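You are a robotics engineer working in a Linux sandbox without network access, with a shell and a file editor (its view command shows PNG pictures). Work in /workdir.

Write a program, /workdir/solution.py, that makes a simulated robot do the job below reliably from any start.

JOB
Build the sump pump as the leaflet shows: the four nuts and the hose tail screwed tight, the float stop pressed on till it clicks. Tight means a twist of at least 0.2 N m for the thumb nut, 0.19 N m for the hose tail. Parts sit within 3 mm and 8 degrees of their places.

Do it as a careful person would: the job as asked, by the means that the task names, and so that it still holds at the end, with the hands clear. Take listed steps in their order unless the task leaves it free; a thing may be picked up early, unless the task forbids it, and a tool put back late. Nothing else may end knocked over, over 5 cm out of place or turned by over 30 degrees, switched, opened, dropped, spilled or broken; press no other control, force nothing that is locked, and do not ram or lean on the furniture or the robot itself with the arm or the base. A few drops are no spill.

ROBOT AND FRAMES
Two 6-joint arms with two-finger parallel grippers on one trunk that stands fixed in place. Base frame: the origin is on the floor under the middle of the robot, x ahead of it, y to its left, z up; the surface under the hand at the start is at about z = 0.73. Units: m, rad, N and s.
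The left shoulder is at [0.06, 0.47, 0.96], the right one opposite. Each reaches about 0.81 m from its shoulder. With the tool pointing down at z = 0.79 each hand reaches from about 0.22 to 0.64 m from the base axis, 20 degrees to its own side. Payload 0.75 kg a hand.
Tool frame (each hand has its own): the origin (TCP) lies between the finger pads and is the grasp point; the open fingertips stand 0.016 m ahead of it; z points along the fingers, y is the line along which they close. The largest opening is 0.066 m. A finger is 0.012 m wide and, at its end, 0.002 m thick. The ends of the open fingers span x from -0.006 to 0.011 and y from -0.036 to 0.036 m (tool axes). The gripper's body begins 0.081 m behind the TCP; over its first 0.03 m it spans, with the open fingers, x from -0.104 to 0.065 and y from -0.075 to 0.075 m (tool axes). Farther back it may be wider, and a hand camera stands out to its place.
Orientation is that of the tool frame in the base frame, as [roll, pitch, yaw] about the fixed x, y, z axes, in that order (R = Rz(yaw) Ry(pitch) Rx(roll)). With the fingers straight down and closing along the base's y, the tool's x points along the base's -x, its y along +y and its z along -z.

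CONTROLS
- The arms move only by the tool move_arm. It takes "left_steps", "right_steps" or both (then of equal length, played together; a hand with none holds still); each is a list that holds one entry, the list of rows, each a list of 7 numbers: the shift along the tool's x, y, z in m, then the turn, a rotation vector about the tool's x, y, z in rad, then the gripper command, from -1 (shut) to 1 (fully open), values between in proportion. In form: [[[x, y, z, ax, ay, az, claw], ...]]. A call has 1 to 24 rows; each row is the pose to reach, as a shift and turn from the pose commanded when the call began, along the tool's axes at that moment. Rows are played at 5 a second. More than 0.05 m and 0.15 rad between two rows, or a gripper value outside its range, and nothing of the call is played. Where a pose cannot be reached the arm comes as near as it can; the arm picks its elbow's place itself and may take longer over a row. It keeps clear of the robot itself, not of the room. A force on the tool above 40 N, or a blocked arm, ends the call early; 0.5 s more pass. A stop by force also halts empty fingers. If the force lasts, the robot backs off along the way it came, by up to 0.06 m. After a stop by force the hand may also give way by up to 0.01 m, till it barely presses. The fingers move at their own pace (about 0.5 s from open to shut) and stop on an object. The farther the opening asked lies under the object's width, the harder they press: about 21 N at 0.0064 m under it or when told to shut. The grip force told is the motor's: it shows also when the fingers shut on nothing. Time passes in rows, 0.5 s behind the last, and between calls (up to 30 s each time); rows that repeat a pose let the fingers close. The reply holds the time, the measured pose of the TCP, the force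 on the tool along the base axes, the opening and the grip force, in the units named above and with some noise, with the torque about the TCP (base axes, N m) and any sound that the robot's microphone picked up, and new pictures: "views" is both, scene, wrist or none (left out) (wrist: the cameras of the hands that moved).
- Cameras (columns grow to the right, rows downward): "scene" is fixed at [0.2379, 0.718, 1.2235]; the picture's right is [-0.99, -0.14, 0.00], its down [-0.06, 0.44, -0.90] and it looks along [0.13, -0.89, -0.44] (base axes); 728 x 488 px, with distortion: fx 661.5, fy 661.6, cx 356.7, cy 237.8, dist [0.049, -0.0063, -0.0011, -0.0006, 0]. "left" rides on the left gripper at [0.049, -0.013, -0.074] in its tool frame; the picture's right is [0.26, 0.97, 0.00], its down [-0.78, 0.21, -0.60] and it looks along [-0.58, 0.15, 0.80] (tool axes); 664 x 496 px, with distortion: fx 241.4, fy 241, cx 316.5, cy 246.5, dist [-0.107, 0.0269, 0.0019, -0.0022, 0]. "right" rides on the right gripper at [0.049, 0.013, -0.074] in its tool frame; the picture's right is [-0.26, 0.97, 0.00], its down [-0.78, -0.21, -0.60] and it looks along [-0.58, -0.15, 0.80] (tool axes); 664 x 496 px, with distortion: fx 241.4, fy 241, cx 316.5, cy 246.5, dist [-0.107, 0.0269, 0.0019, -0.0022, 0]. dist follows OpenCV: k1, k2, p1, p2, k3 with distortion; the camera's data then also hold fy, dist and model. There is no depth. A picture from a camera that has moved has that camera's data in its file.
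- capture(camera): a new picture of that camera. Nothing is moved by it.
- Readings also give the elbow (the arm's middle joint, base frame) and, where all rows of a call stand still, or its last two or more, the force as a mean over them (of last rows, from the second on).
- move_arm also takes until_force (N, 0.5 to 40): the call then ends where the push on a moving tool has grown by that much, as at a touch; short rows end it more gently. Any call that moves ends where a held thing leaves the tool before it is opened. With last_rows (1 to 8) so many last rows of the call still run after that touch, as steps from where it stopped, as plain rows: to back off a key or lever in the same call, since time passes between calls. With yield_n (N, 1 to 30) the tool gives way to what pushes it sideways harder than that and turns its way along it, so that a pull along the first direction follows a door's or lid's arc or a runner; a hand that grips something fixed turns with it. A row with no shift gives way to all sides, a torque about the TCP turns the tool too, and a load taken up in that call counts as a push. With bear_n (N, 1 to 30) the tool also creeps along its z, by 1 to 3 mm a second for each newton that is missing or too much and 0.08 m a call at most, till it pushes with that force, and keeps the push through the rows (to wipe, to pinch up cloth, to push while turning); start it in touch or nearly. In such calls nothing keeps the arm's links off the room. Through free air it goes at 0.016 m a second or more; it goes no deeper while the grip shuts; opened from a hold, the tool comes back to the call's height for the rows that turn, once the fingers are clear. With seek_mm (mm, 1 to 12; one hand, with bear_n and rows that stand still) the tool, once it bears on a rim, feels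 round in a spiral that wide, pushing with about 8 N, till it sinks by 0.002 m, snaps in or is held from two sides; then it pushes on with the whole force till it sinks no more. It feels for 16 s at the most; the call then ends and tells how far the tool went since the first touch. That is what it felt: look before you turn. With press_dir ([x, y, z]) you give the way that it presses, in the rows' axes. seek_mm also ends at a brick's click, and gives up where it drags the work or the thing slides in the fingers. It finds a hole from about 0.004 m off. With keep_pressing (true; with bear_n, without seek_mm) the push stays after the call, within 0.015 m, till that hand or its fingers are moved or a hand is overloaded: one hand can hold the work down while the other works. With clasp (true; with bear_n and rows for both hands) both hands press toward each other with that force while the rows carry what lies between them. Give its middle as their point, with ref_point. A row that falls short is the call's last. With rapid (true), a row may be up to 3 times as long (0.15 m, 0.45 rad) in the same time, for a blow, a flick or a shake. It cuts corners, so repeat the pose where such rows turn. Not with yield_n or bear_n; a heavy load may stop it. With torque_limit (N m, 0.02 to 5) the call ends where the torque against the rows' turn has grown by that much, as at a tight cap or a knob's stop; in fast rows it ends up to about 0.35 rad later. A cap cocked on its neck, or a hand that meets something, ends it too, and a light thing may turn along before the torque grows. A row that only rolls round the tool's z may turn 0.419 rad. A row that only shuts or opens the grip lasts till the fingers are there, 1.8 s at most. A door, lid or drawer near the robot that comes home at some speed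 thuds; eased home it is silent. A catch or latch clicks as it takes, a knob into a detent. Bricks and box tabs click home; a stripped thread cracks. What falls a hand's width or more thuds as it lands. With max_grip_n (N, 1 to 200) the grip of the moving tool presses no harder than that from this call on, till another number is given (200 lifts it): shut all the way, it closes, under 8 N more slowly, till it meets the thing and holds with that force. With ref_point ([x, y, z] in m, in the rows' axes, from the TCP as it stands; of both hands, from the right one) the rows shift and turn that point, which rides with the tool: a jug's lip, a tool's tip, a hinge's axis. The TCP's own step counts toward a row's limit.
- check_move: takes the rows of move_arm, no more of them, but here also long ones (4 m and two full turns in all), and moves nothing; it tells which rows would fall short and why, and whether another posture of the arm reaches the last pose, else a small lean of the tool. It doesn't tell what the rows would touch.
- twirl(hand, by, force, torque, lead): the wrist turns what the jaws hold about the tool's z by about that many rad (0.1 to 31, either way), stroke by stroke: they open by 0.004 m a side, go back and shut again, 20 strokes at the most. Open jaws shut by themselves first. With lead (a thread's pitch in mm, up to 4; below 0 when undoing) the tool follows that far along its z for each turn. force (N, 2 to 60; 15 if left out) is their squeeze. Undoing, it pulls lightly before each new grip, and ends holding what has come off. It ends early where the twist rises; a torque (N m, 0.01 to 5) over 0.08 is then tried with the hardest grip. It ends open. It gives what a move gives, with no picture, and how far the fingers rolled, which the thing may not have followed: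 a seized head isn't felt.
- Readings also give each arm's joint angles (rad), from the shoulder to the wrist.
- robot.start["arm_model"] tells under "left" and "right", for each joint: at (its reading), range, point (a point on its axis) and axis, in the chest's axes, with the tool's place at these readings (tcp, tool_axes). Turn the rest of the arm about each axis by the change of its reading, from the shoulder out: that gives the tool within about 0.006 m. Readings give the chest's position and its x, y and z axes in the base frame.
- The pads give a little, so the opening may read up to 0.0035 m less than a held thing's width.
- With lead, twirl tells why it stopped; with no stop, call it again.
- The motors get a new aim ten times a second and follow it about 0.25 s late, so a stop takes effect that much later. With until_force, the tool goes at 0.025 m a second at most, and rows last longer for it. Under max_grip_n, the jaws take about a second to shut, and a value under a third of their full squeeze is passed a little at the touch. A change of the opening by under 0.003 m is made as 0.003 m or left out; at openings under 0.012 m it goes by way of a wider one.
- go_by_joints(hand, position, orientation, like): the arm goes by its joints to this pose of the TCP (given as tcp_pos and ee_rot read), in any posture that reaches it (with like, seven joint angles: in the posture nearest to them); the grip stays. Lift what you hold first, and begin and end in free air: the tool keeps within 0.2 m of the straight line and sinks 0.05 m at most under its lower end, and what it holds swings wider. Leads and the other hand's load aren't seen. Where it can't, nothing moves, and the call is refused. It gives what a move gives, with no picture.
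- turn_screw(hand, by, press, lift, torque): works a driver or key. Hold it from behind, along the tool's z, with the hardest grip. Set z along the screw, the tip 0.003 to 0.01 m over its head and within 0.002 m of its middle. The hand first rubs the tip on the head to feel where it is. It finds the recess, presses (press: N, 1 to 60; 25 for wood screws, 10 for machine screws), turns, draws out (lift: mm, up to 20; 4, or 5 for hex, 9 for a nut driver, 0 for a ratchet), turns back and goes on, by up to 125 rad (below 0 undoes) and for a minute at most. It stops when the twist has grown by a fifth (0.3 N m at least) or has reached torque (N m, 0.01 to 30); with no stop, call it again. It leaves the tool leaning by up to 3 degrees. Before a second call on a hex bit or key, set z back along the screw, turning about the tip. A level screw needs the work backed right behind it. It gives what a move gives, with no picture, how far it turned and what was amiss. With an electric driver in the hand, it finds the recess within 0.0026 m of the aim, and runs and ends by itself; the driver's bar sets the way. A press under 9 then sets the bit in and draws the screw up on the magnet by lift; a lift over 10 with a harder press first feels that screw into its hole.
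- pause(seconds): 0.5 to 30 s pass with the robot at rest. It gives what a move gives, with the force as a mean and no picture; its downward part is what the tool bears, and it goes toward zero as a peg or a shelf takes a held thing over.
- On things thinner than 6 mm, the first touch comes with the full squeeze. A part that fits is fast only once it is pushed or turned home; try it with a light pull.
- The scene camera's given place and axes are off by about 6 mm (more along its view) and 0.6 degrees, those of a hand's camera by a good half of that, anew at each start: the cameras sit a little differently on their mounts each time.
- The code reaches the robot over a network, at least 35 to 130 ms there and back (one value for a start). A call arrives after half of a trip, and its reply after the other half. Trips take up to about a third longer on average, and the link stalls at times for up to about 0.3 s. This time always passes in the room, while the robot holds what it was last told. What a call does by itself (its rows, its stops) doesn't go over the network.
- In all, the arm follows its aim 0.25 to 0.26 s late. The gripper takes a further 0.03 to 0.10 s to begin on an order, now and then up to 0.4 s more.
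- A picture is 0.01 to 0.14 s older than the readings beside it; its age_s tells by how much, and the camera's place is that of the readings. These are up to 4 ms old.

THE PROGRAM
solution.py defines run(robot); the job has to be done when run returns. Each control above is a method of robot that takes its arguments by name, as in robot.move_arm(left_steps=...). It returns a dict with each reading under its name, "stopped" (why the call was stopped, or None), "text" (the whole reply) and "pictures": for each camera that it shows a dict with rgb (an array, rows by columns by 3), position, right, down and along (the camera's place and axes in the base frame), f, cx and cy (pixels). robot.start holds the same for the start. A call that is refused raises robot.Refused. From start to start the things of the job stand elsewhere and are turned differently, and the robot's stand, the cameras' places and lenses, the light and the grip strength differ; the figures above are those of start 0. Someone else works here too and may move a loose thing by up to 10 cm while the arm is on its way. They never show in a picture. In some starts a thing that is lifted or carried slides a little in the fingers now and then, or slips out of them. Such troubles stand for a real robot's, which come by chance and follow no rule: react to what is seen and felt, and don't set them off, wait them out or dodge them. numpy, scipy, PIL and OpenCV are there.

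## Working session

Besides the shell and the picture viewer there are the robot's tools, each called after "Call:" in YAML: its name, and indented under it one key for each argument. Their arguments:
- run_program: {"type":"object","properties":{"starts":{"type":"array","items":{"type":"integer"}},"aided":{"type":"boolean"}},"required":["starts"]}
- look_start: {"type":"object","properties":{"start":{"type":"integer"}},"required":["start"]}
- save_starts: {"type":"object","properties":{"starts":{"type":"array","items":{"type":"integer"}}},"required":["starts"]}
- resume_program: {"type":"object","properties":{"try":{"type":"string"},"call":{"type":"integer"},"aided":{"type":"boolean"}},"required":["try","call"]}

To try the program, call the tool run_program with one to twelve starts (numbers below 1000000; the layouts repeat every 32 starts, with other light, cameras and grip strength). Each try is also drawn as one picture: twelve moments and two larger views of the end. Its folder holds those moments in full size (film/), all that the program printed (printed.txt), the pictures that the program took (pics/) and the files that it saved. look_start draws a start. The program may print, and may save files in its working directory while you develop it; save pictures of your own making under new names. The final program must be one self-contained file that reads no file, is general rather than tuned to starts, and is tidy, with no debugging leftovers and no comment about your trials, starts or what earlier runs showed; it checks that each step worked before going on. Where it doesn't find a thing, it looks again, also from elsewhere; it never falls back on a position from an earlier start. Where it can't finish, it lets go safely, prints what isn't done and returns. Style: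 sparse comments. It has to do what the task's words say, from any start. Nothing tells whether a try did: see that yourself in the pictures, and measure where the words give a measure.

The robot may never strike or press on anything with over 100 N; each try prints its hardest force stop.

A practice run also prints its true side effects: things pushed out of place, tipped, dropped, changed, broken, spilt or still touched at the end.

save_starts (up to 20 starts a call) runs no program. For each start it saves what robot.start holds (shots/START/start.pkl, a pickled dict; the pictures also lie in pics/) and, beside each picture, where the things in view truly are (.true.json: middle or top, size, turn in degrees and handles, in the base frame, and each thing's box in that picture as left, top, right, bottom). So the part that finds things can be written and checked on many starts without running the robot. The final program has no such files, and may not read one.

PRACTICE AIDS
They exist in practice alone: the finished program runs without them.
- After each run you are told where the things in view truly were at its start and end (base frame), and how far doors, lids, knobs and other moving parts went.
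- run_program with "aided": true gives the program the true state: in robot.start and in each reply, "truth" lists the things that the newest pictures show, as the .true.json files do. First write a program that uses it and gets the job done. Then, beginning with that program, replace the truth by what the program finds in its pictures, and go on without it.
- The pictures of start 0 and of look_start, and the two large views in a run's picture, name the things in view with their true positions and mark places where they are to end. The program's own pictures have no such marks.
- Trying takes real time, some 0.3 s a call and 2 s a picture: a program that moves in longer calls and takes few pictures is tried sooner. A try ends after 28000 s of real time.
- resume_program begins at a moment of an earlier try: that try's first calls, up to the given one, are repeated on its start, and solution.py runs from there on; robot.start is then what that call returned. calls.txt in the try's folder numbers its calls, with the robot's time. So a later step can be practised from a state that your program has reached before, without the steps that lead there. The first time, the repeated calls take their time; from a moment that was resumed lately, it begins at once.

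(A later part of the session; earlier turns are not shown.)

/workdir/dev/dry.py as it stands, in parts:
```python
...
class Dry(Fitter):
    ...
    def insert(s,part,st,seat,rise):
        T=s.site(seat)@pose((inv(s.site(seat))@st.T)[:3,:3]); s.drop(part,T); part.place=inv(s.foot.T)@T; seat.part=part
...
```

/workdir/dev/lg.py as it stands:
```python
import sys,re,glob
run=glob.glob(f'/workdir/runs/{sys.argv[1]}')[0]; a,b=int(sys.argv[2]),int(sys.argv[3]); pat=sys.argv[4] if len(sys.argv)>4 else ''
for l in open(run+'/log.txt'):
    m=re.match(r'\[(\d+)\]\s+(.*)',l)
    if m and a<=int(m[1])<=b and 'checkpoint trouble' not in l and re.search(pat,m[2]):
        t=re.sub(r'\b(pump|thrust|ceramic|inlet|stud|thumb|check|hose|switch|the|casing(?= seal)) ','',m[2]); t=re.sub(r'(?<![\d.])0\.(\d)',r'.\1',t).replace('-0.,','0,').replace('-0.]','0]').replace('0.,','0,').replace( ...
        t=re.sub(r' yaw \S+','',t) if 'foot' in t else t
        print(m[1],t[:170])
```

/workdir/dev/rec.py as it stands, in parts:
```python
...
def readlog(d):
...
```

View /workdir/runs/047_start187/film.png

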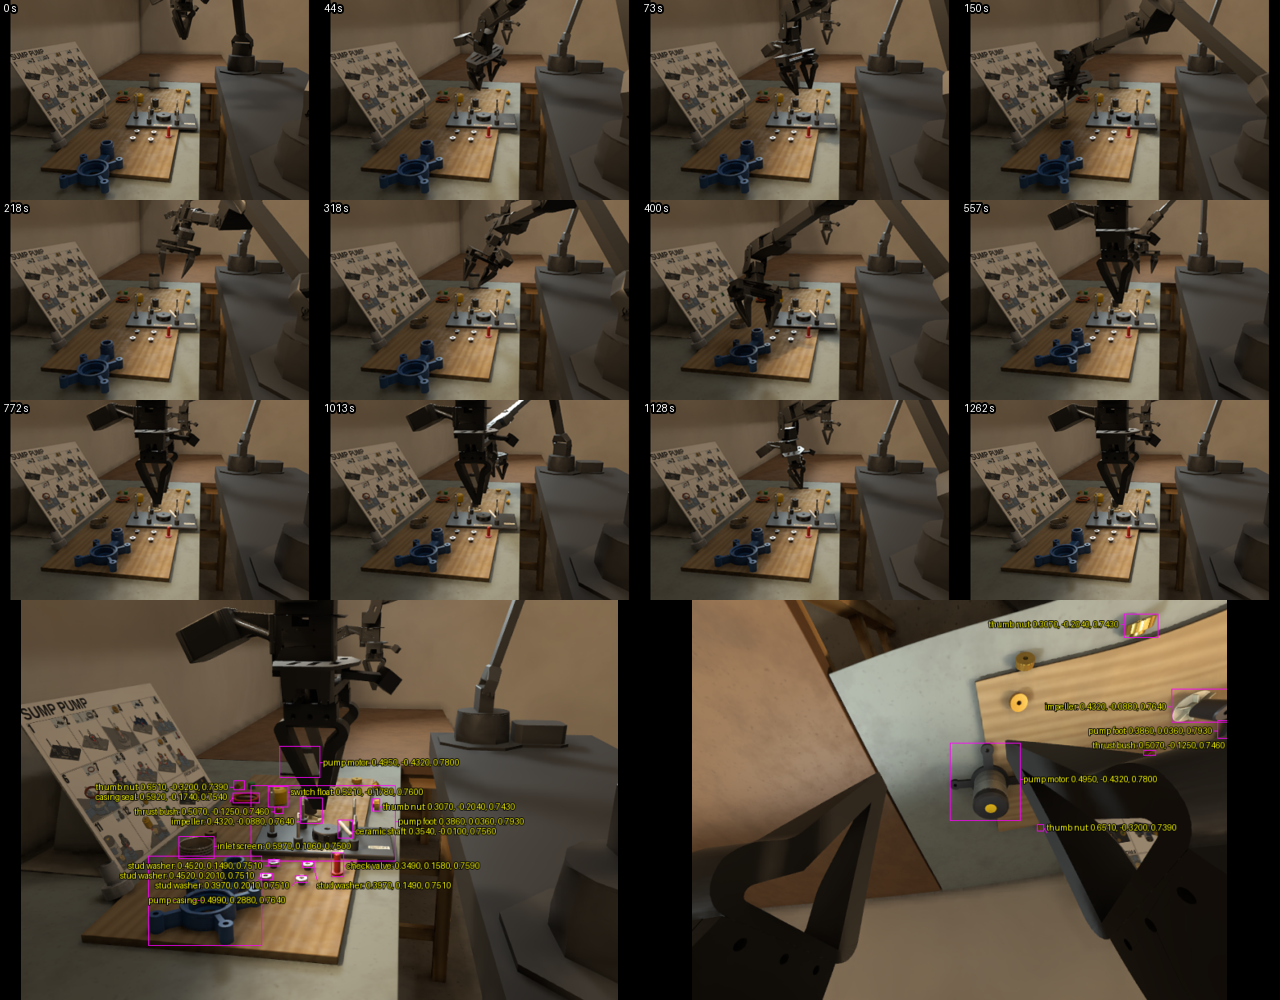

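```bash
cd /workdir; export OMP_NUM_THREADS=1 OPENBLAS_NUM_THREADS=1; cat dev/fits.py; python3 dev/fits.py 047_start187 65 110 300 shaft
```

```text
import sys,glob
sys.path.insert(0,'/workdir/dev')
from PIL import Image,ImageDraw
run=glob.glob(f'/workdir/runs/{sys.argv[1]}*')[0]; a,b=int(sys.argv[2]),int(sys.argv[3]); S=int(sys.argv[4]) if len(sys.argv)>4 else 220; pat=sys.argv[5] if len(sys.argv)>5 else ''
F=[f for f in sorted(glob.glob(run+'/fits/*')) if a<=int(f.split('/')[-1][:4])<=b and pat in f.split('/')[-1]][:30]; cols=min(len(F),1320//S)
m=Image.new('RGB',(S*cols,S*((len(F)+cols-1)//cols)))
for k,f in enumerate(F):
    i=Image.open(f); s=S/max(i.size); i=i.resize((int(i.width*s),int(i.height*s)),Image.LANCZOS); ImageDraw.Draw(i).text((2,2),f.split('/')[-1][:-4],fill=(0,255,255)); m.paste(i,(k%cols*S,k//cols*S))
m.save('/tmp/m.png')
```

View /tmp/m.png

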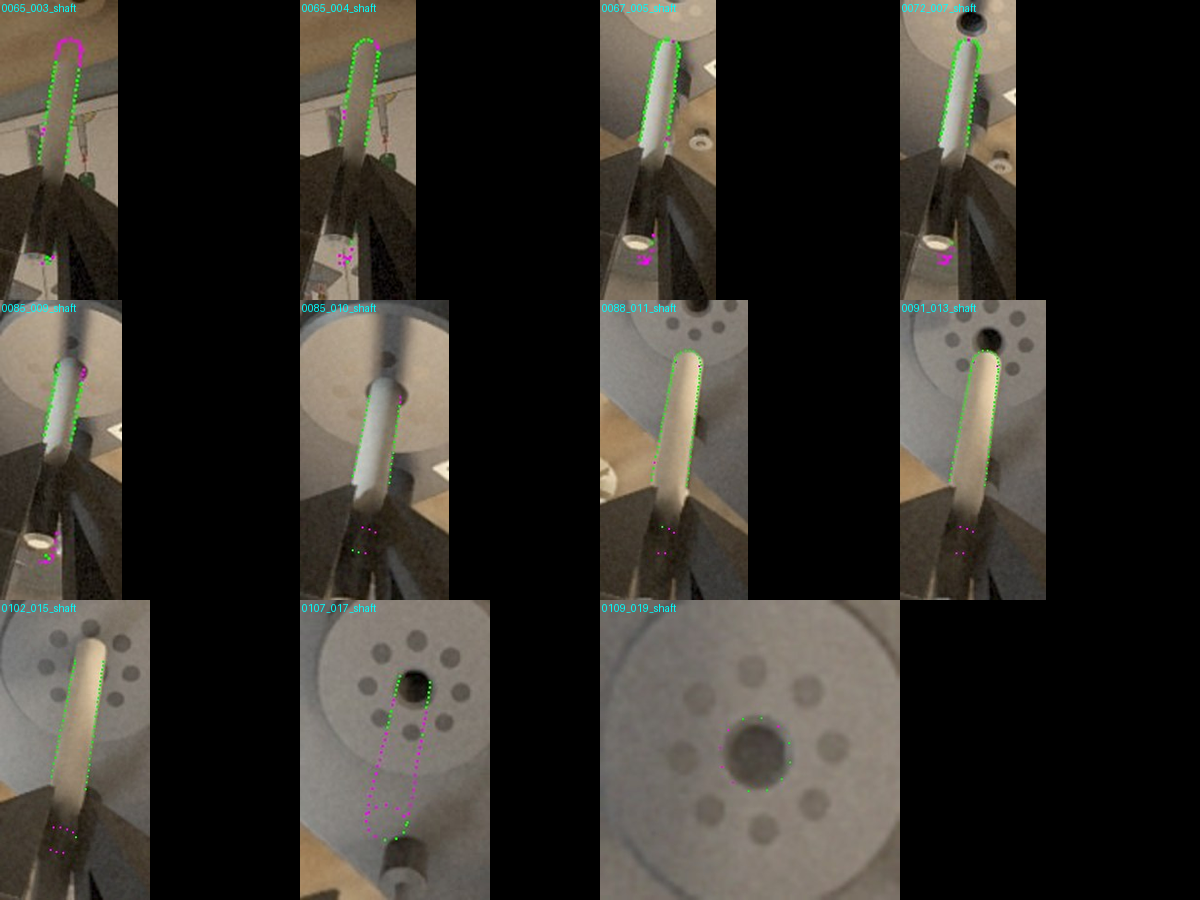

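```bash
cd /workdir; cat src/i_bench.py
```

```text
# ---------------------------------------------------------------- the bench

ROOM = (Shape().block((450, 0), (400, 900), 0, TABLE / MM).block((0, 0), (190, 900), 0, 835)
        .tube(90, 0, 1000, at=(60, 470)).tube(90, 0, 1000, at=(60, -470)), np.eye(4))
PLANK = Shape().block((0, 0), BOARD_HALF / MM + 2, -12, 0)
LEAFLET = Shape().block((100, 0), (100, 250), -50, 320)
COVER = Shape().block((0, 0), (300, 700), -70, 48)
CRUISE = BOARD + 0.064
AROUND = 0.1 * np.array([X, Y, -X, -Y])
SEEN, LIKELY = 0.45, 0.54
PLAINEST_FIRST = CASING, MOTOR, FLOAT, SEAL, VALVE, STOP, NUT, IMPELLER, SCREEN, WASHER, TAIL, BUSH, SHAFT


def sigmas(side, height, lean, spin):
    return np.array([side, side, height, lean, lean, spin])


class Bench:
    """The two arms and what is known about the things in front of them."""

    def __init__(self, robot):
        self.arms = [Arm(robot, 'right'), Arm(robot, 'left')]
        self.board, self.surveyed = shift((0.46, -0.08, BOARD)), False
        self.foot, self.foot_doubt, self.parts, self.racks, self.pump = None, None, [], [], []

    def bodies(self, *but):
        return [p.body for p in self.parts if not (p.arm or p.lost or p in but)]

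    def loose(self):
        return [p for p in self.parts if p.place is None and not (p.arm or p.lost)]

    def things(self, *but):
        leaflet = self.board @ pose(rot(Y * 0.4), (BOARD_HALF[0] + 0.015, 0, TABLE - BOARD))
        return [ROOM, (PLANK, self.board), (LEAFLET, leaflet)] + self.racks + self.bodies(*but)

    def obstacles(self):
        """What a travelling hand keeps off: also a layer over the bench in which something may stand unseen."""
        return self.things() + [(COVER, lifted(self.board, 0 if self.surveyed else 0.06))]

    def park(self, arm):
        T = pose(DOWN, arm.shoulder + (0.27, 0, 0.02))
        if norm(arm.T[:3, 3] - T[:3, 3]) > 0.03:
            arm.travel(T, self.obstacles())

    def visit(self, arm, T, opening=None):
        """Bring a hand to a pose, with the other arm out of its way."""
        self.park(self.arms[arm is self.arms[0]])
        arm.travel(T, self.obstacles(), opening)

    def nearest(self, point):
        return min(self.arms, key=lambda arm: norm(point - arm.shoulder))

    def look(self, point, distance, along=-Z, arm=None, **options):
        """A list with a picture of a point from about this direction; empty where the arm cannot get there."""
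        arm = arm or self.nearest(point)
        T = arm.viewpoint(point, self.obstacles(), distance, along, **options)
        if T is None:
            return []
        self.visit(arm, T, None if arm.load else OPEN)
        return [arm.picture()]

    def calibrate(self):
        """Look at the foot from several sides with each arm: that shows the arms' errors, and the board."""
        views, sights = [], []

        def own():
            return [view for view, _, _ in sights if view.arm is arm]

        def sight(view):
            views.append(view)
            if arm.fingers < 0.92:
                arm.find_fingers(view)
            refresh(view)
            starts = [self.foot.T] if own() else [T for _, T in foot_guesses(view)]
            best = max((fit([view], FOOT.shape, T, [0.02] * 3 + [0.06] * 3, (8, 6, 4, 2, 1, 1)) for T in starts),
                       key=lambda f: f.score)
            log('foot', arm.name, best.score, best.count)  #D
            if best.score > 0.55 and best.count > 170:
                if self.foot is None:
                    self.foot = Part(FOOT, best.T)
                    self.foot.place, self.parts = np.eye(4), [self.foot]
                sights.append((view, inv(view.T) @ best.T, best.cov))
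                self.foot.T = calibrate(self.arms, self.foot.T, sights)

        for arm in self.arms:
            for spot in (None, (0.42, -0.08), (0.42, 0.04), (0.42, -0.22), (0.32, -0.08), (0.52, -0.08), (0.42, 0.2)):
                for view in self.look(np.array([*spot, PLATE]), 0.3, arm=arm) if spot else [arm.picture()]:
                    sight(view)
                if own():
                    break
            else:
                raise Trouble(f'the {arm.name} camera does not find the pump foot')
            out = unit((self.foot.middle - arm.shoulder) * (1, 1, 0))
            side = np.cross(Z, out)
            for k, (distance, spin, lean) in enumerate((
                    (0.24, 0, 0.5 * out), (0.24, 90, 0.5 * side), (0.24, 150, 0 * out), (0.24, -90, 0.4 * out),
                    (0.3, 150, 0.5 * out), (0.3, -60, out - 0.5 * side), (0.32, 60, out + 0.5 * side), (0.3, 0, out))):
                if k < 4 or len(own()) < 4:
                    spins = spin, spin - 30, spin + 30
                    for view in self.look(self.foot.T[:3, 3], distance, lean - Z, arm, spins=spins):
                        sight(view)
        for view in views:
            refresh(view)
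        for arm in self.arms:
            arm.wood = wood_colour(own(), self.foot.T)
        self.board = Map(views).board()
        self.join(self.foot)

    def survey(self):
        points = [(x, y, 0) for k, y in enumerate((0.42, 0.21, 0, -0.21, -0.42))
                  for x in (-0.15, 0, 0.14)[::1 if k % 2 else -1]]
        return [view for point in apply(self.board, points) for view in self.look(point, 0.25)]

    def identify(self, views):
        """Find all parts in pictures of the whole bench: first those that are plain to see, then the others."""
        chart = Map(views)
        self.board, self.surveyed = chart.board(), True
        self.parts = [self.foot] + [Part(kind, self.foot.T) for kind in PLAINEST_FIRST for _ in range(kind.number)]
        for part in self.parts[1:]:
            part.lost = True
        for least, kind in itertools.product((LIKELY, SEEN - 0.07), PLAINEST_FIRST):
            lost = [part for part in self.parts if part.kind is kind and part.lost]
            matches = lost and find(views, chart, self.board, kind, len(lost), self.bodies(), bool(kind.rack))
            for part, found in zip(lost, matches):
                if found.score > least:
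                    self.adopt(part, found, views)

    def adopt(self, part, found, views):
        kind, point = part.kind, found.middle
        part.T, part.lost, part.shape = found.T, False, kind.racked if found.racked else kind.shape
        part.unsure = found.score < SURE - 0.1 * found.racked or found.T[2, 2] < 0.995
        part.unsure |= kind.round and not found.racked and beyond(self.board, point) > -kind.radius
        if found.racked:
            self.racks.append((kind.rack[1], found.T))
        if kind is MOTOR:
            options = [part.T @ pose(rot(Z * k * np.pi / 2)) for k in range(4)]
            proof = np.array([sum(label_proof(view, T, self.bodies(part)) for view in views) for T in options])
            second, first = np.argsort(proof)[2:]
            part.T, part.unsure = options[first], part.unsure or proof[first] - proof[second] < 15
            log('label', proof)  #D
        log('found', kind.name, found.score, point / MM, angle(found.T[:3, 2], Z) / DEG, part.unsure, truly(kind, part.T))  #D

    def inspect(self, part, point, guesses=()):
        """Look closely from several sides for a loose part near a point: its match, or None, and the pictures."""
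        kind = part.kind
        if kind is MOTOR:
            views = [v for a in range(4) for v in self.look(point, 0.2, rot(Z * a * np.pi / 2) @ guesses[0][:3, 1] - Z)]
        else:
            distance = 0.15 + kind.radius / 2 + kind.height / 2
            views = self.look(point, distance) + self.look(point, distance + 0.02, 0.6 * Y * np.sign(point[1]) - Z)
        ways = [(False, False)] + [(True, False, guesses)] * kind.round + [(False, True)] * (part.shape is kind.racked)
        matches = [match(views, kind, point, self.board, self.bodies(part), 0.012 + 0.2 * kind.height, *way)
                   for way in (ways if kind.round else [(False, False, guesses)]) if views]
        found = max(filter(None, matches), key=lambda m: m.gain + 5 * m.racked, default=None)
        log('inspect', kind.name, found and found.score)  #D
        return found, views

    def candidates(self, part):
        """Close looks at a loose part's last place, then at likely places round it and all over the bench."""
        kind, point, views, tried = part.kind, part.middle, [], []
        if not part.lost:
            yield self.inspect(part, point, [part.T])
        elif on_foot(point, self.bodies()):
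            fallen = landing(kind, resting(kind, part.T[:3, :3], point, PLATE), self.bodies())
            for T in (part.goal, fallen)[part.goal is None:]:
                yield self.inspect(part, apply(T, kind.shape.middle), [T, fallen])
        for stage in ([0 * X], AROUND, None):
            views += (self.survey() if stage is None else
                      [v for d in stage for v in self.look(point * (1, 1, 0) + Z * BOARD + d, 0.25)])
            chart = Map(views)
            matches = [m for racked in {False, part.shape is kind.racked}
                       for m in find(views, chart, self.board, kind, 1, self.bodies(part), racked, strayed=True)]
            for found in sorted(matches, key=lambda m: -m.score)[:2 + 2 * (stage is None)]:
                new = all(norm(found.middle - p) > 0.01 for p in tried)
                if new and found.score > (0.35 if stage is None else SEEN):
                    tried.append(found.middle)
                    yield self.inspect(part, found.middle, [found.T])

    def search(self, part):
        """Find a loose part anew. A faint match, or one that was of no use before, waits for a better one."""
        best = (SEEN - 0.05, None, None)
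        for found, views in self.candidates(part):
            merit = found.score - 0.04 * sum(norm(found.middle - p) < 0.015 for p in part.sightings) if found else 0
            best = max(best, (merit, found, views), key=lambda b: b[0])
            if merit > LIKELY:
                break
        if best[1]:
            self.adopt(part, *best[1:])
            part.sightings.append(part.middle)
        part.lost, part.unsure = not best[1], False
        return not part.lost

    def review(self, point):
        """Look round a point, and search for the loose parts there that are not where they were."""
        views = [view for d in AROUND for view in self.look(point * (1, 1, 0) + Z * BOARD + d, 0.25)]
        for part in self.loose():
            if norm(part.middle - point) < 0.2:
                kind, others, racked = part.kind, self.bodies(part), part.shape is part.kind.racked
                found = match(views, kind, part.middle, self.board, others, 0.008, False, racked, [part.T])
                log('review', kind.name, found and found.score, found and norm(found.middle - part.middle) / MM)  #D
                if not found or found.score < SEEN or norm(found.middle - part.middle) > 0.012:
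                    self.search(part)

    def see(self, view, part, T, cov, reach=0.0, others=None, guesses=(), plane=(X, Y)):
        """Fit a part near a pose that is known with this covariance; it is also sought within a reach of it."""
        kind = part.kind
        loads = [(arm.load.kind.shape, arm.T @ arm.load.held) for arm in self.arms if arm.load not in (None, part)]
        others = occluders([view], kind, apply(T, kind.shape.middle), (others or self.bodies(part)) + loads)
        starts = [T, *guesses]
        if reach:
            straight, *turned = (sweep([view], kind, part.shape, S, reach, others, plane) for S in starts)
            starts = [T] + [poses[0] for _, poses in [straight] + sorted(turned, key=lambda s: -s[0])[:4]]
        spreads = (4,) * int(kind.radius > 0.04) + (2.5, 1.5, 1, 1)
        fits = [fit([view], part.shape, S, cov, spreads, T, others) for S in starts]
        for f in fits:
            x = gap(T, f.T)
            f.score *= min(1, 0.6 + colour_share(view, kind, f.T, others))
            f.good, f.gain = f.score > SEEN, (f.count + 10) * (f.score - 0.3) - min(x @ np.linalg.solve(cov, x), 8)
        found = max(fits, key=lambda f: f.gain)
        shot(view, part, found, others)  #D
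        log('  see', kind.name, found.score, int(found.count), 'col', colour_share(view, kind, found.T, others), gap(T, found.T)[:3] / MM, gap(T, found.T)[3:] / DEG, truly(kind, found.T))  #D
        return found

    def join(self, part):
        """From now on this fitted part helps to locate the pump."""
        self.pump.append(part)
        self.foot.shape = Group([(p.kind.shape, p.place) for p in self.pump])

    def locate(self, view, fresh=False):
        """Bring the pump's pose up to date, as this hand sees it from here; False if the picture is not clear."""
        if fresh:
            T, cov = level(self.foot.T, PLATE), doubt(sigmas(0.005, 0.003, 0.012, 0.03))
        else:
            T, cov = self.foot.T, 3 * self.foot_doubt + doubt([0.0005] * 3 + [0.004] * 3)
        found = self.see(view, self.foot, T, cov, 0.012 * fresh, self.bodies(*self.pump) + [(SLAB, self.board)])
        if found.score < SEEN or found.count < 90:
            return False
        self.foot_doubt = found.cov
        for part in self.parts:
            if part.place is not None:
                part.T = found.T @ part.place
        return True

    def find_pump(self, arm):
        """Look for the pump from above, wherever it may have been moved."""
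        for offset in (0 * X, 0.1 * Y, -0.1 * Y):
            for view in self.look(self.foot.middle + offset, 0.24, arm=arm):
                last = self.foot.T
                for T in [last] + [T for _, T in foot_guesses(view)]:
                    self.foot.T = fit([view], self.foot.shape, T, sigmas(0.02, 0.005, 0.03, 0.06), (8, 6, 4)).T
                    if self.locate(view, fresh=True):
                        return
                self.foot.T = last
        raise Trouble('the pump was not found')
```

```bash
cd /workdir; cat src/g_find.py
```

```text
# ---------------------------------------------------------------- finding parts

SURE = 0.6
SLAB = Shape().block((0, 0), BOARD_HALF / MM - 3, -12, -1)
PITCH_XY = 0.002
GRID = np.stack(np.meshgrid(np.arange(0.12, 0.8, PITCH_XY), np.arange(-0.8, 0.56, PITCH_XY), [BOARD + 0.005],
                            indexing='ij'), -1)[:, :, 0]


def cells(P):
    """Where points lie in the grid."""
    return np.clip((P[:, :2] - GRID[0, 0, :2]) / PITCH_XY + 0.5, 0, np.subtract(GRID.shape[:2], 1)).astype(np.int32)


def worth(view, P):
    """How well a picture shows points: best from near and from straight above."""
    away = view.T[:3, 3] - P
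    return view.sees(P) * unit(away)[:, 2] ** 3 / (away ** 2).sum(1)


class Map:
    """What several pictures show of the bench, seen from above: for each colour its share and its edges."""

    def __init__(self, views):
        P = GRID.reshape(-1, 3)
        self.layers, total = np.zeros((8, len(P), 4), np.float32), np.full(len(P), 1e-3, np.float32)
        for view in views:
            k = np.flatnonzero(np.linalg.norm(P - view.T[:3, 3], axis=1) < 2 * (view.T[2, 3] - BOARD))
            uv, w = view.project(P[k]), worth(view, P[k]) ** 2
            x, y = ((view.project(P[k] + a * 1e-4) - uv) @ [1, 1j] for a in (X, Y))
            edge, paint = view.pick(view.field, uv), view.pick(view.paint, uv)
            normal = np.sqrt(edge).conj()
            turned = abs(edge) * np.exp(2j * np.arctan2((normal * y).real, (normal * x).real))
            total[k] += w
            for bit, layer in enumerate(self.layers):
                m = (paint >> bit) % 2 > 0
                layer[k[m]] += np.c_[w, w * abs(edge), w * turned.real, w * turned.imag][m]
        self.layers = (self.layers / total[:, None]).reshape(8, *GRID.shape[:2], 4)
        self.seen = total.reshape(GRID.shape[:2]) > 0.05

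    def layer(self, paint):
        return sum(layer for bit, layer in enumerate(self.layers) if paint >> bit & 1)

    def board(self):
        """The pose of the wooden board."""
        wood = self.layer(WOOD)[..., 0] * self.seen - 0.5 * self.seen
        u, v = np.meshgrid(np.arange(-120, 121), np.arange(-230, 231), indexing='ij')
        options = []
        for yaw in np.arange(-10, 10.1, 0.7) * DEG:
            out = np.maximum(abs(u * np.cos(yaw) + v * np.sin(yaw)) - BOARD_HALF[0] / PITCH_XY,
                             abs(v * np.cos(yaw) - u * np.sin(yaw)) - BOARD_HALF[1] / PITCH_XY) - 0.5
            kernel = np.clip(-out, -1, 1) * (abs(out) < 12)
            match = cv2.filter2D(wood, -1, kernel.astype(np.float32), borderType=cv2.BORDER_CONSTANT)
            x, y, _ = GRID.reshape(-1, 3)[match.argmax()]
            options.append((match.max(), pose(rot(Z * yaw), (x, y, BOARD))))
        return max(options, key=lambda o: o[0])[1]

    def spots(self, kind, allowed):
        """Where edges that border on a part's colour run every way, the likeliest place first."""
        r = int(min(kind.radius + 0.003, 0.04) / PITCH_XY)
        disc = cv2.getStructuringElement(cv2.MORPH_ELLIPSE, (2 * r + 1, 2 * r + 1)) / np.float32(np.pi * r * r)
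        layer = cv2.GaussianBlur(self.layer(kind.paint) * allowed[..., None], (0, 0), 1 + r / 6)
        share, amount, c, s = cv2.split(cv2.filter2D(layer, -1, disc))
        cue = (amount - np.hypot(c, s)) * (1 if kind.round else share) * allowed
        peaks = (cue == ndimage.maximum_filter(cue, r + 3)) & (cue > max(0.002, 0.1 * cue.max()))
        return GRID[peaks][np.argsort(-cue[peaks])]


def sweep(views, kind, shape, T, reach, others, plane=(X, Y)):
    """Slide a part along a plane to where it matches edges and colours best: its score, and its pose in each view.

    The first view leads; the others may disagree with it by some millimetres.
    """
    n = int(min(reach / 0.0016, 13))
    u = np.linspace(-reach, reach, 2 * n + 1)
    moves = np.stack(np.meshgrid(u, u), -1).reshape(-1, 2) @ plane
    middle, skin = apply(T, kind.shape.middle), kind.shape.skin()
    skin = apply(T, skin[::len(skin) // 24 + 1])
    scores = []
    for view in views:
        line = Outline(view, shape, T, others, np.clip(kind.radius / 0.005, 4, 12))
        field = view.pick(view.field, line.uv[:, None] + moves @ T[:3, :3] @ line.slope.transpose(0, 2, 1))
        edges = (line.weight * (line.normal @ [1, -1j]) ** 2 @ field).real
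        slide = view.project(middle + moves) - view.project(middle)
        colours = view.pick(view.paint, view.project(skin[view.sees(skin, others)])[:, None] + slide) & kind.paint > 0
        scores.append(edges * (0.3 + colours.sum(0) / (len(colours) + 1)) - 0.15 * line.weight.sum())
    size = 2 * int(0.006 * n / reach) + 1
    total = scores[0] + sum(ndimage.maximum_filter(s.reshape(len(u), -1), size).ravel() for s in scores[1:])
    near = abs(moves - moves[total.argmax()]).max(1) < 0.0061
    return total.max(), [shift(moves[np.where(near, s, -np.inf).argmax()]) @ T for s in scores]


def attitudes(kind, tipped):
    """The ways a part may be turned as it rests."""
    if not kind.round:
        return [rot(Z * a * DEG) for a in range(0, 90 if kind is MOTOR else 360, 6)]
    if not tipped:
        return [np.eye(3)]
    leans = (18, 8), (35, 12), (55, 12), (kind.lying / DEG, 24), (180, 1 - kind.two_way)
    return [rot(rot(Z * 2 * np.pi * k / n) @ X * tilt * DEG) for tilt, n in leans for k in range(n)]


def colour_share(view, kind, T, others):
    skin = apply(T, kind.shape.skin())
    match = view.pick(view.paint, view.project(skin[view.sees(skin, others)])) & kind.paint > 0
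    return match.sum() / (len(match) + 1)


def resting(kind, R, point, floor):
    centre = kind.shape.middle if kind.round else 0 * Z
    return pose(R, [*(point - R @ centre)[:2], floor - (kind.shape.skin() @ R[2]).min()])


def landing(kind, T, bodies):
    """The pose in which a part comes to rest when it is let down onto bodies, at the lowest this one."""
    balls, height = skin_balls(kind.shape, T), 0.15
    while height > 0 and (room := clearance(balls + (0, 0, height, 0), bodies, 0.05)) > 0.0007:
        height -= room
    return lifted(T, max(height, 0))


def on_foot(point, bodies):
    return any(shape is FOOT.shape and shape.distance(apply(inv(T), [[*point[:2], PLATE - 0.006]]))[0] < 0
               for shape, T in bodies)


def occluders(views, kind, point, bodies):
    """The bodies that may hide something of a part near a point."""
    def between(eye, shape, T):
        lo, hi = shape.bounds()
        c = apply(T, (lo + hi) / 2)
        u = np.clip((c - eye) @ (point - eye) / norm(point - eye) ** 2, 0, 1)
        return norm(eye + u * (point - eye) - c) < norm(hi - lo) / 2 + 1.2 * kind.radius + kind.height / 2
    return [body for body in bodies if any(between(v.T[:3, 3], *body) for v in views)]


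def beyond(board, P):
    """How far points lie outside the board's outline."""
    return (abs(apply(inv(board), P)[..., :2]) - BOARD_HALF).max(-1)


def best_views(views, point, radius, number):
    around = point + 0.7 * radius * np.vstack([X, -X, Y, -Y])
    worths = np.array([worth(v, around).mean() for v in views])
    return [views[k] for k in np.argsort(-worths)[:number] if worths[k] > 0.12 * worths.max()]


class Match:
    """A part's pose as found: score is the mean support of its edges, gain how much of the pictures it explains."""

    def __init__(self, kind, T, score, gain, racked):
        self.T, self.score, self.gain, self.racked = T, score, gain, racked
        self.middle = apply(T, kind.shape.middle)


def rests(kind, point, board, bodies, tipped):
    """The poses in which a part may rest near a point: on the board, on the table, across the edge or on the pump."""
    out, ways = beyond(board, point), attitudes(kind, tipped)
    if on_foot(point, bodies):
        poses = [resting(kind, R, point, PLATE) for R in ways]
        for d in 0.008 * np.array([0 * X] if len(ways) > 1 else [0 * X, X, Y, -X, -Y]):
            above = [shift(-d) @ landing(kind, shift(d) @ T, bodies) for T in poses[:len(ways)]]
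            poses += [T for T in above if all(abs(T - S).max() > 0.003 for S in poses)]
        return poses
    if abs(out) > 0.6 * kind.radius + 0.01:
        return [resting(kind, R, point, TABLE if out > 0 else BOARD) for R in ways]
    outward = unit([beyond(board, point + 0.01 * a) - out for a in (X, Y, Z)])
    leaning = ways if kind.round else [rot(np.cross(Z, outward) * 9 * DEG) @ R for R in ways]
    return ([resting(kind, R, point, TABLE) for R in leaning]
            + [resting(kind, R, point, BOARD) for R in ways if not 0.1 < R[2, 2] < 0.999])


def match(views, kind, point, board, bodies, reach, tipped=False, racked=False, guesses=()):
    """The pose near a point that explains the pictures best, or None."""
    views, out = best_views(views, point, kind.radius, 3), beyond(board, point)
    others = occluders(views, kind, point, bodies)
    alike = [apply(T, shape.middle) for shape, T in others
             if shape is kind.shape or shape.paint & kind.paint & (RED | YELLOW)]
    starts = ([resting(kind, np.eye(3), point, BOARD + kind.rack[0])] if racked
              else rests(kind, point, board, others, tipped))
    shape, screens = kind.racked if racked else kind.shape, others + [(SLAB, board)] * int(out > 0)
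    options = sorted((sweep(views, kind, shape, T, reach, screens) for T in [*starts, *guesses] if views),
                     key=lambda o: -o[0])
    shaky = tipped or (not kind.round and (abs(out) < kind.radius or on_foot(point, others)))
    best, lean = None, 0.1 if shaky else 0.015
    for _, poses in [o for o in options[:4] if o[0] > max(0.7 * options[0][0], 0)]:
        sigma = [0.002] * 3 + [lean, lean, 0.01 if kind.round else 0.1]
        spreads = (2.5, 1.5, 1) if kind.round else (6, 4, 2.5, 1.5, 1)
        fits = [fit(views[:1], shape, poses[0], sigma, spreads, None, screens)]
        T = fits[0].T
        fits += [fit([v], shape, P @ inv(poses[0]) @ T, [0.002] * 3 + [0.02] * 3, spreads[-4:], None, screens)
                 for v, P in zip(views[1:], poses[1:])]
        count = sum(f.count + 1 for f in fits)
        score = sum(f.count * f.score * min(1, 0.4 + colour_share(v, kind, f.T, screens))
                    for f, v in zip(fits, views)) / count
        skin = apply(T, kind.shape.skin())
        afloat = skin[:, 2].min() > BOARD - 0.005 and beyond(board, skin.mean(0)) > 0.007
        sunk = ((beyond(board, skin) < -0.005) & (skin[:, 2] < BOARD - 0.007)).any()
        gain = count * (score - 0.3 - tipped * (0.02 if T[2, 2] > -0.5 else 0.06) - 0.1 * (afloat or sunk))
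        new = Match(kind, T, score, gain, racked)
        taken = any(norm((new.middle - p)[:2]) <= 0.012 for p in alike)
        if score > 0.3 and (best is None or gain > best.gain) and not taken:
            best = new if clearance(skin_balls(kind.shape, T), others) > -0.006 else best
    return best


def find(views, chart, board, kind, number, bodies, racked, strayed=False):
    """Matches for parts of a kind that are not among the bodies, the best first; it stops at so many sure ones."""
    local = apply(inv(board), GRID)
    allowed = (beyond(board, GRID) < (0.15 if strayed else 0.065)) & (local[..., 0] > -BOARD_HALF[0] - 0.062)
    allowed &= (local[..., 0] < BOARD_HALF[0] + 0.008) | (abs(local[..., 1]) > 0.25)
    tiled = chart.seen & (beyond(board, GRID) < 0.02)
    for shape, T in bodies:
        lo, hi = shape.bounds()
        near = np.linalg.norm(GRID - apply(T, (lo + hi) / 2), axis=-1) < norm(hi - lo) / 2 + 0.01
        for height in (0.014,) if strayed else (0, 0.008):
            allowed[near] &= shape.distance(apply(inv(T), GRID[near] + Z * height)) > 0.005
    found, reach = [], max(0.008 + 0.25 * kind.radius + 0.15 * kind.height, 0.02 * (kind in (SHAFT, SCREEN)))

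    def apart(point, matches):
        return all(norm((point - m.middle)[:2]) > max(kind.radius, 0.014) for m in matches)

    def sure():
        return [m for m in found if m.score > SURE]

    def attempt(point, tipped=False):
        new = match(views, kind, point, board, bodies, reach, tipped, racked)
        options = sorted(found + [new] * bool(new), key=lambda m: -m.gain)
        found.clear()
        for m in options:
            if apart(m.middle, found):
                found.append(m)

    def tile(point):
        near = best_views(views, point, kind.radius, 2)
        others, shape = occluders(near, kind, point, bodies), kind.racked if racked else kind.shape
        starts = ([resting(kind, np.eye(3), point, BOARD + kind.rack[0])] if racked
                  else rests(kind, point, board, others, False))
        return max((sweep(near, kind, shape, T, 0.019, others) for T in starts if near), key=lambda s: s[0],
                   default=(0, starts))

    points = []
    for spot in chart.spots(kind, allowed)[:3 * number + 5]:
        eye = max(views, key=lambda v: worth(v, spot[None])[0]).T[:3, 3]
        height = min(kind.height * 0.7, 0.05 if kind is SHAFT else 0.01)
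        points.append(spot + (eye - spot) * height / (eye[2] - spot[2]))
        if len(sure()) < number and apart(points[-1], sure()):
            attempt(points[-1])
    points = [(point, rank < 2 * number + 2) for rank, point in enumerate(points)]
    if len(sure()) < number and kind.round:
        tiles = GRID[::16, ::16][(tiled & (allowed | strayed))[::16, ::16]]
        swept = [poses[0][:3, 3] for score, poses in sorted(map(tile, tiles), key=lambda t: -t[0]) if score > 0]
        for point in [p for p in swept if apart(p, sure())][:5]:
            if all(norm((point - p)[:2]) > 0.006 for p, _ in points):
                attempt(point)
                points.append((point, True))
    for point, likely in points if kind.round and not racked else []:
        edgy = beyond(board, point) > -0.6 * kind.radius - 0.005 and not apart(point, found[:number])
        if edgy or (likely and len(sure()) < number and apart(point, sure())):
            attempt(point, tipped=True)
    return sorted(found, key=lambda m: -m.score)


def label_proof(view, T, bodies):
    """How much a picture speaks for the motor's blue label lying where this pose has it."""
    a, z = (g.ravel() for g in np.meshgrid(np.linspace(-125, -55, 12) * DEG, np.linspace(0.024, 0.047, 6)))
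    normal = np.c_[np.cos(a), np.sin(a), 0 * a]
    P = apply(T, normal * 0.0292 + np.outer(z, Z))
    facing = (unit(view.T[:3, 3] - P) * (normal @ T[:3, :3].T)).sum(1)
    blue = view.pick(view.paint, view.project(P)) & BLUE > 0
    return (view.sees(P, bodies) * np.clip(2 * facing - 0.4, 0, 1)) @ (blue - 0.25)
```

```bash
cd /workdir; export OMP_NUM_THREADS=1 OPENBLAS_NUM_THREADS=1; python3 dev/lg.py 047_start187 165 900 'found|TROUBLE|RAKE|raked|!!|PLAN' | cut -c1-170 | head -40; cat > /tmp/a.py <<'E'
import sys; sys.path.insert(0,'/workdir/dev')
from rec import *
import numpy as np
np.set_printoptions(precision=1,suppress=True,linewidth=200)
A=sys.argv[1:]
run,a,b,n=A[0],int(A[1]),int(A[2]),A[3]
L=readlog('/workdir/runs/'+run)
for c in range(a,b):
    name,args,r=L[c][:3]
    if name!='move_arm' or n+'_steps' not in args: print(c,name); continue
    rows=np.array(args[n+'_steps'][0])
    print(c,len(rows),'last',rows[-1,:3]*1000,'tcp',np.array(r[n+'_tcp_pos'])*1000,'F',r[n+'_wrist_force'],'w',r[n+'_grip_width'],r.get('heard') or '')
E
cp /tmp/a.py dev/calls.py; python3 dev/calls.py 047_start187 139 151 left
```

```text
218 found shaft .49 [640.7,-255.3,732.3] 92.17 True e 287.7,-244.3,-23.7 tilt 92.2/90
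218 PLAN shaft None
218 RAKE -3.72 right [0,.5,-.9] [0,-26.,0.]
225 raked [-2.4,-16.,-.2] [4.6,3.1,4.4]
233 found shaft .63 [637.3,-248.1,735.] 92.43 True e 284.3,-237.1,-21.0 tilt 92.4/90
233 PLAN shaft None
233 RAKE -5.43 right [.2,-.1,-1.] [-25.1,6.7,0.]
241 raked [-23.8,2.2,0] [5.5,1.0,1.2]
296 found shaft .44 [642.2,-271.3,736.3] 91.66 True e 289.2,-260.3,-19.7 tilt 91.7/90
296 PLAN shaft None
296 TROUBLE no way was found to move shaft
363 found shaft .66 [351.2,-16.9,760.7] 62.65 True e -1.8,-5.9,4.7 tilt 62.6/90
363 PLAN shaft 3.0 direct take left 1.8 at [364.2,-47.,745.5] grasp 36 lean 27 w 8 put left .3 at [378.7,32.,757.7] grasp 36 lean 35 w 8
371 TROUBLE shaft is not where it was
457 found shaft .53 [346.9,-7.2,774.2] 55.77 True e -6.1,3.8,18.2 tilt 55.8/90
457 PLAN shaft 1.3 direct take right .8 at [334.7,20.9,753.3] grasp 12 lean 44 w 8 put right .2 at [378.7,32.,757.7] grasp 12 lean 13 w 8
475 TROUBLE fingers missed shaft
550 found shaft .66 [351.5,-18.4,761.8] 59.34 True e -2.5,-8.4,5.8 tilt 59.3/90
550 PLAN shaft 3.0 direct take right 1.8 at [364.,-47.7,745.4] grasp 36 lean 26 w 8 put right .3 at [378.7,32.,757.7] grasp 36 lean 36 w 8
564 TROUBLE something is in way of fingers at shaft
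600 found shaft .65 [352.7,-17.7,761.3] 59.28 True e -1.3,-7.7,5.3 tilt 59.3/90
600 PLAN shaft 2.4 direct take left 1.2 at [365.3,-46.9,745.4] grasp 36 lean 23 w 8 put left .3 at [378.7,32.,757.7] grasp 36 lean 37 w 8
609 TROUBLE shaft is not where it was
625 found shaft .69 [350.6,-13.,760.8] 68.00 True e -3.4,-3.0,4.8 tilt 68.0/90
139 10 last [27.8 15.8 56.1] tcp [330.5 285.4 813.6] F [1.9, -0.5, -0.4] w 0.03 
140 capture
141 2 last [0. 0. 0.] tcp [330.4 285.5 813.7] F [1.1, -1.0, -2.4] w 0.0 
142 11 last [10.3 -1.9 65.9] tcp [326.2 289.3 757.7] F [-3.3, 1.3, 19.4] w 0.0 
143 1 last [ 0.4 -2.4  1.5] tcp [326.1 289.3 757.7] F [-5.1, 3.3, 22.9] w 0.0 
144 1 last [ 0.6 -0.9  1.5] tcp [326.1 289.4 757.7] F [-2.9, 4.2, 24.2] w 0.0 
145 1 last [-2.6  0.3  0.4] tcp [326.2 289.4 757.7] F [-4.3, 5.3, 26.0] w 0.0 
146 1 last [ 3.9 -1.1  2.5] tcp [326.2 289.4 757.7] F [-4.0, 4.1, 30.3] w 0.0 
147 1 last [ 0.7 -0.7  1.5] tcp [326.2 289.4 757.7] F [-3.5, 4.6, 32.5] w 0.0 
148 8 last [ 0.9 -0.4 11.5] tcp [324.8 288.1 757.9] F [0.3, -0.5, -0.9] w 0.0 
149 9 last [ -7.6  -0.2 -69.8] tcp [327.5 286.6 822.2] F [0.5, 0.7, -1.5] w 0.0 
150 go_by_joints
```

```bash
cd /workdir; export OMP_NUM_THREADS=1 OPENBLAS_NUM_THREADS=1; grep -n "TIGHT\|WRENCH\|TROUBLE" runs/047_start161/log.txt | cut -c1-150; grep -n "TIGHT\|WRENCH\|TROUBLE" runs/047_start191/log.txt | cut -c1-150
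```

```text
153:[202] TROUBLE the pump casing has to be aimed anew
386:[498] WRENCH right 0.00 60.16 124.33
438:[588] TIGHT thumb nut 5 43 0.84
464:[622] WRENCH right 0.00 -108.29 -44.12
514:[710] TIGHT thumb nut 5 41 0.74
524:[723] TROUBLE the right arm: stopped in row 11 (right hand): the held thing left the tool; the commanded pose is now the measured one
551:[760] WRENCH left 7.42 -136.36 -56.15
614:[953] TIGHT thumb nut 5.00 53 0.68
654:[1017] WRENCH right 9.89 -160.43 4.01
734:[1226] TIGHT thumb nut 1 69 1.13
788:[1291] WRENCH right 0.00 -160.43 4.01
819:[1348] TIGHT hose tail 5 20 0.56
103:[156] TROUBLE the ceramic shaft does not go in
397:[554] TROUBLE the fingers missed the stud washer
439:[623] TROUBLE the fingers missed the stud washer
452:[658] TROUBLE the fingers missed the stud washer
464:[684] TROUBLE the fingers missed the stud washer
476:[713] TROUBLE the fingers missed the stud washer
534:[796] WRENCH right 0.00 60.16 124.33
585:[888] TIGHT thumb nut 5 42 1.17
613:[923] WRENCH right 0.00 -104.28 -44.12
665:[1016] TIGHT thumb nut 5 43 1.44
702:[1071] WRENCH right 5.13 -0.00 20.05
861:[1361] TIGHT thumb nut 5.00 142 0.54
885:[1393] WRENCH right 9.88 -160.43 4.01
952:[1537] TIGHT thumb nut 5.50 57 1.27
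1032:[1652] WRENCH right 0.00 -160.43 4.01
1063:[1706] TIGHT hose tail 5 20 0.43
```

```bash
cd /workdir; export OMP_NUM_THREADS=1 OPENBLAS_NUM_THREADS=1; python3 dev/lg.py 047_start161 1017 1227 'stroke|TIGHT' | sed 's/stroke //' | cut -c1-80 | tail -45; echo; python3 dev/lg.py 047_start191 530 720 | grep -v "review\|see foot" | cut -c1-170 | head -70
```

```text
1068 25 .04 25.10 [-.8,-1.,-1.] [2.7,.8,-.2] 28.66
1069 26 .08 25.10 [-1.,-1.5,-.1] [3.4,3.1,.7] 30.26
1070 27 .08 25.10 [-1.,-1.3,.3] [2.6,3.5,.4] 31.86
1071 28 .08 25.10 [-.9,-1.2,-.1] [3.8,3.1,.1] 33.46
1075 29 .05 25.60 [-.9,-.7,.2] [3.9,2.5,-.7] 35.06
1076 30 .06 25.60 [-.4,-.5,0.] [2.4,2.4,.4] 35.78
1077 31 .04 25.90 [-.7,-.7,0] [2.0,3.5,.2] 36.50
1078 32 .05 25.70 [-.3,-.7,-.1] [1.2,1.5,.2] 37.22
1079 33 .16 25.40 [.2,-.4,-.1] [2.5,1.6,.2] 37.94
1080 34 .20 25.40 [.4,-.3,-.2] [2.2,1.3,.3] 38.66
1084 35 .17 25.60 [-1.4,-.3,-.6] [2.1,3.1,.3] 39.38
1094 36 .15 25.60 [-.6,-.5,-.5] [1.2,1.2,1.4] 39.88
1098 37 .13 25.60 [-.8,-.7,-.8] [2.0,2.1,.2] 40.38
1102 38 .14 25.60 [-.2,-.4,-.7] [1.5,1.8,-.5] 40.88
1106 39 .13 25.60 [-.9,-.7,-.9] [.9,.9,-.9] 41.38
1107 40 .19 25.40 [-.7,-.9,-1.1] [1.6,1.5,.2] 41.88
1111 41 .08 25.60 [-.9,-.5,-.3] [2.6,3.0,-3.4] 42.60
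1115 42 .14 25.60 [-.8,-.6,-.5] [2.1,2.3,-.5] 43.10
1116 43 .16 25.40 [-.2,-.6,-.8] [1.0,1.1,-.2] 43.60
1117 44 .19 25.40 [-.2,-.6,-1.1] [1.5,1.1,-.6] 44.32
1121 45 .15 25.60 [.1,-.2,-1.] [1.4,.9,.3] 45.04
1125 46 .12 25.70 [-.4,-.6,-.1] [2.4,2.4,-4.2] 45.54
1126 47 .18 25.40 [-.1,-.8,-.4] [1.2,2.0,-.4] 46.04
1136 48 .21 25.10 [6.2,.8,.3] [-1.3,-5.6,1.9] 46.76
1144 49 .19 25.70 [-.5,-.6,-.4] [.5,.4,.6] 47.26
1148 50 .17 25.70 [-.1,-.3,-.4] [3.3,.9,.4] 47.76
1152 51 .11 25.70 [-.1,-.4,-.7] [.4,1.7,.2] 48.26
1156 52 .15 25.70 [-.1,-.3,-.5] [2.1,1.6,-.5] 48.76
1160 53 .11 25.70 [-.9,-.5,-.3] [1.5,1.6,-4.2] 49.26
1164 54 .15 25.70 [-.7,-.5,-.5] [2.4,2.4,-1.1] 49.76
1168 55 .14 25.70 [-.6,-.5,-.9] [.7,1.8,-.6] 50.26
1172 56 .16 25.70 [-.1,-.4,-.4] [.9,.3,-1.0] 50.76
1176 57 .14 25.70 [-1.1,-.6,-.4] [2.6,2.4,-2.0] 51.26
1180 58 .12 25.70 [-.4,-.7,-.8] [.4,.8,1.4] 51.76
1184 59 .11 25.70 [-1.1,-.5,.2] [2.0,3.7,-2.0] 52.26
1192 60 .18 25.70 [.1,-.5,0.] [1.5,1.3,-.2] 52.76
1196 61 .16 25.70 [-.9,-.7,-.5] [1.8,1.7,-.4] 53.26
1200 62 .18 25.70 [-.6,-.6,-.6] [1.7,1.6,-2.0] 53.76
1204 63 .15 25.70 [-.1,-.5,.1] [2.1,2.3,-3.1] 54.26
1208 64 .14 25.90 [-.8,-.8,-.4] [2.2,2.3,-.1] 54.76
1212 65 .15 25.70 [-.6,-.5,-.7] [1.4,2.2,-.4] 55.26
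1216 66 .11 25.70 [.1,-.5,-.9] [1.7,1.8,-3.3] 55.76
1220 67 .15 25.70 [.2,-.2,-.2] [1.1,2.5,-2.5] 56.26
1221 68 .20 25.50 [-.1,-.6,-.4] [3.0,2.2,-3.1] 56.76
1226 TIGHT nut 1 69 1.13

530 start [.4,0,16.7] [-.1,-.2,-.1]
531 lower 13.69 [-.5,.1,12.1] [-1.1,.2,1.7]
532 lower 10.69 [-.5,.5,9.8] [-.8,1.3,1.9]
533 lower 7.69 [-.4,.2,7.7] [-1.4,3.7,2.9]
534 lower 4.70 [.6,.7,7.7] [-.8,.8,5.9]
535 lower 4.00 [.7,.8,7.6] [-2.4,4.3,5.9]
536 see washer .70 65 col .98 [0,-.1,.1] [0,-.7,0] e 3.8,-3.9,1.4 tilt 1.0/0
536 left -2.69 [.6,.7,7.7] [0,-.7,0]
541 see washer .66 46 col .97 [-1.2,.1,1.6] [.6,-2.2,0.] e 3.4,-3.4,2.3 tilt 2.5/0
541 CHECK washer True [-1.2,.1,1.6] [.6,-2.2,0.]
541 checkpoint 08washer call 541 t 826.80 real 1081 cpu 84
541 PLAN washer 3.4 direct take left .2 at [493.4,128.9,751.1] grasp 48 lean 48 w 18 put left .4 at [521.4,-83.3,809.8] grasp 48 lean 48 w 18
543 see washer .81 49 col .81 [-.6,-.5,3.] [-.1,-.7,0.] e 4.3,-3.8,4.1 tilt .6/0
546 see washer .77 49 col .79 [-.2,-1.,.1] [-.1,-.5,0.] e 4.8,-4.6,4.2 tilt 1.2/0
549 at [-.6,-.9,-.1]
550 grip .00 17.80 18.00
554 TROUBLE fingers missed washer
566 inspect washer .41
572 inspect washer .79
572 found washer .79 [475.1,146.7,749.6] .01 False e 3.1,-2.3,6.6 tilt .0/0
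572 PLAN washer 3.8 direct take left .3 at [438.5,128.3,750.5] grasp 48 lean 48 w 18 put left .8 at [521.4,-83.3,809.8] grasp 48 lean 48 w 18
574 see washer .78 49 col .81 [-.5,-1.2,2.9] [.1,-.7,0.] e 5.3,-3.8,3.5 tilt .8/0
577 see washer .73 48 col .79 [-.4,0,-.3] [-.2,-.4,0.] e 5.1,-4.1,3.2 tilt 1.2/0
580 at [-.2,.2,1.1]
581 grip 16.60 17.80 23.30
583 see washer .74 50 col .96 [-.3,0,0.] [1.2,.7,0] e 4.5,-4.9,2.1 tilt 2.4/3
583 PLAN washer .9 direct take - put left .9 at [521.4,-83.3,809.8] grasp 49 lean 49 w 17
586 see washer .58 50 col .94 [-.1,0,-.3] [.2,.5,0] e 2.9,-3.6,3.1 tilt 1.4/1
586 see washer .53 50 col .92 [-.4,0,-.3] [.7,1.1,-.4] e 2.7,-3.4,3.0 tilt 2.1/1
589 see washer .58 50 col .96 [0,0,0] [0,0,0.] e 2.6,-3.3,2.1 tilt 1.1/1
592 start [.1,-.2,17.6] [.1,-.2,0.]
593 lower 14.62 [.6,-.4,18.4] [-2.9,2.2,1.9]
594 wiggle 1.40 [-1.2,-1.7,13.9] [3.4,-4.4,.0]
595 lower 10.85 [1.8,-2.1,13.8] [-3.5,2.6,1.8]
596 lower 7.85 [2.5,-1.8,13.7] [-1.9,.9,6.5]
597 wiggle 1.40 [-1.1,-.7,9.2] [5.8,-9.0,-2.5]
598 lower 6.20 [.8,.3,10.6] [-5.8,6.9,4.4]
599 wiggle 1.40 [-1.1,-.4,6.6] [4.4,-7.7,-1.3]
600 lower 4.70 [0,0,6.9] [-2.6,2.2,1.1]
601 lower 4.00 [.3,.2,6.9] [-4.2,3.9,1.1]
602 see washer .54 42 col .95 [.2,0,.3] [1.,.7,0] e 3.6,-3.1,3.2 tilt 1.9/4
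602 left -3.21 [.4,.2,7.2] [1.,.7,-.1]
607 see washer .66 46 col .97 [-.7,.4,.8] [-.3,-1.6,0] e 2.3,-3.7,2.1 tilt 1.2/0
607 CHECK washer True [-.7,.4,.8] [-.3,-1.6,0]
607 checkpoint 09washer call 607 t 939.30 real 1238 cpu 101
607 PLAN washer 3.6 direct take left .5 at [475.1,146.7,748.6] grasp 48 lean 48 w 18 put left .4 at [407.3,-152.5,808.8] grasp 48 lean 48 w 18
609 see washer .81 49 col .85 [-.2,.9,-1.6] [.3,0,0.] e 4.0,-2.3,5.0 tilt .3/0
612 see washer .78 49 col .83 [0,.4,-.2] [.5,-.3,0.] e 4.4,-2.4,4.7 tilt .9/0
618 at [-3.2,.9,-.9]
619 grip .00 17.80 18.60
623 TROUBLE fingers missed washer
635 inspect washer None
641 inspect washer .78
641 found washer .78 [474.3,129.8,749.3] .01 False e 3.3,-3.2,6.3 tilt .0/0
641 PLAN washer 3.9 direct take left .8 at [474.3,129.8,748.3] grasp 48 lean 48 w 18 put left .5 at [407.3,-152.5,808.8] grasp 48 lean 48 w 18
644 see washer .81 50 col .83 [-.8,-1.,-1.4] [0,-.2,0.] e 3.1,-4.4,4.9 tilt .2/0
647 see washer .78 48 col .81 [-.3,-.1,-1.] [0,-.5,0.] e 2.9,-4.7,3.9 tilt .8/0
653 at [-3.4,-1.3,-.5]
654 grip .00 17.80 18.20
658 TROUBLE fingers missed washer
671 inspect washer .79
671 found washer .79 [477.7,130.1,749.3] .01 False e 2.7,-2.9,6.3 tilt .0/0
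671 PLAN washer 4.6 direct take left 1.5 at [477.7,130.1,748.3] grasp 48 lean 48 w 18 put left .4 at [407.3,-152.5,808.8] grasp 48 lean 48 w 18
673 see washer .82 50 col .85 [-.9,-2.,-1.1] [-.1,-.3,0.] e 3.4,-4.9,5.2 tilt .3/0
676 see washer .79 48 col .81 [-.4,-.4,-.6] [-.4,-.5,0.] e 3.5,-5.5,4.6 tilt 1.0/0
679 at [-2.,-.8,-1.4]
680 grip .00 17.80 17.60
684 TROUBLE fingers missed washer
696 inspect washer .78
696 found washer .78 [478.4,134.,749.5] .00 False e 3.4,-3.0,6.5 tilt .0/0
```

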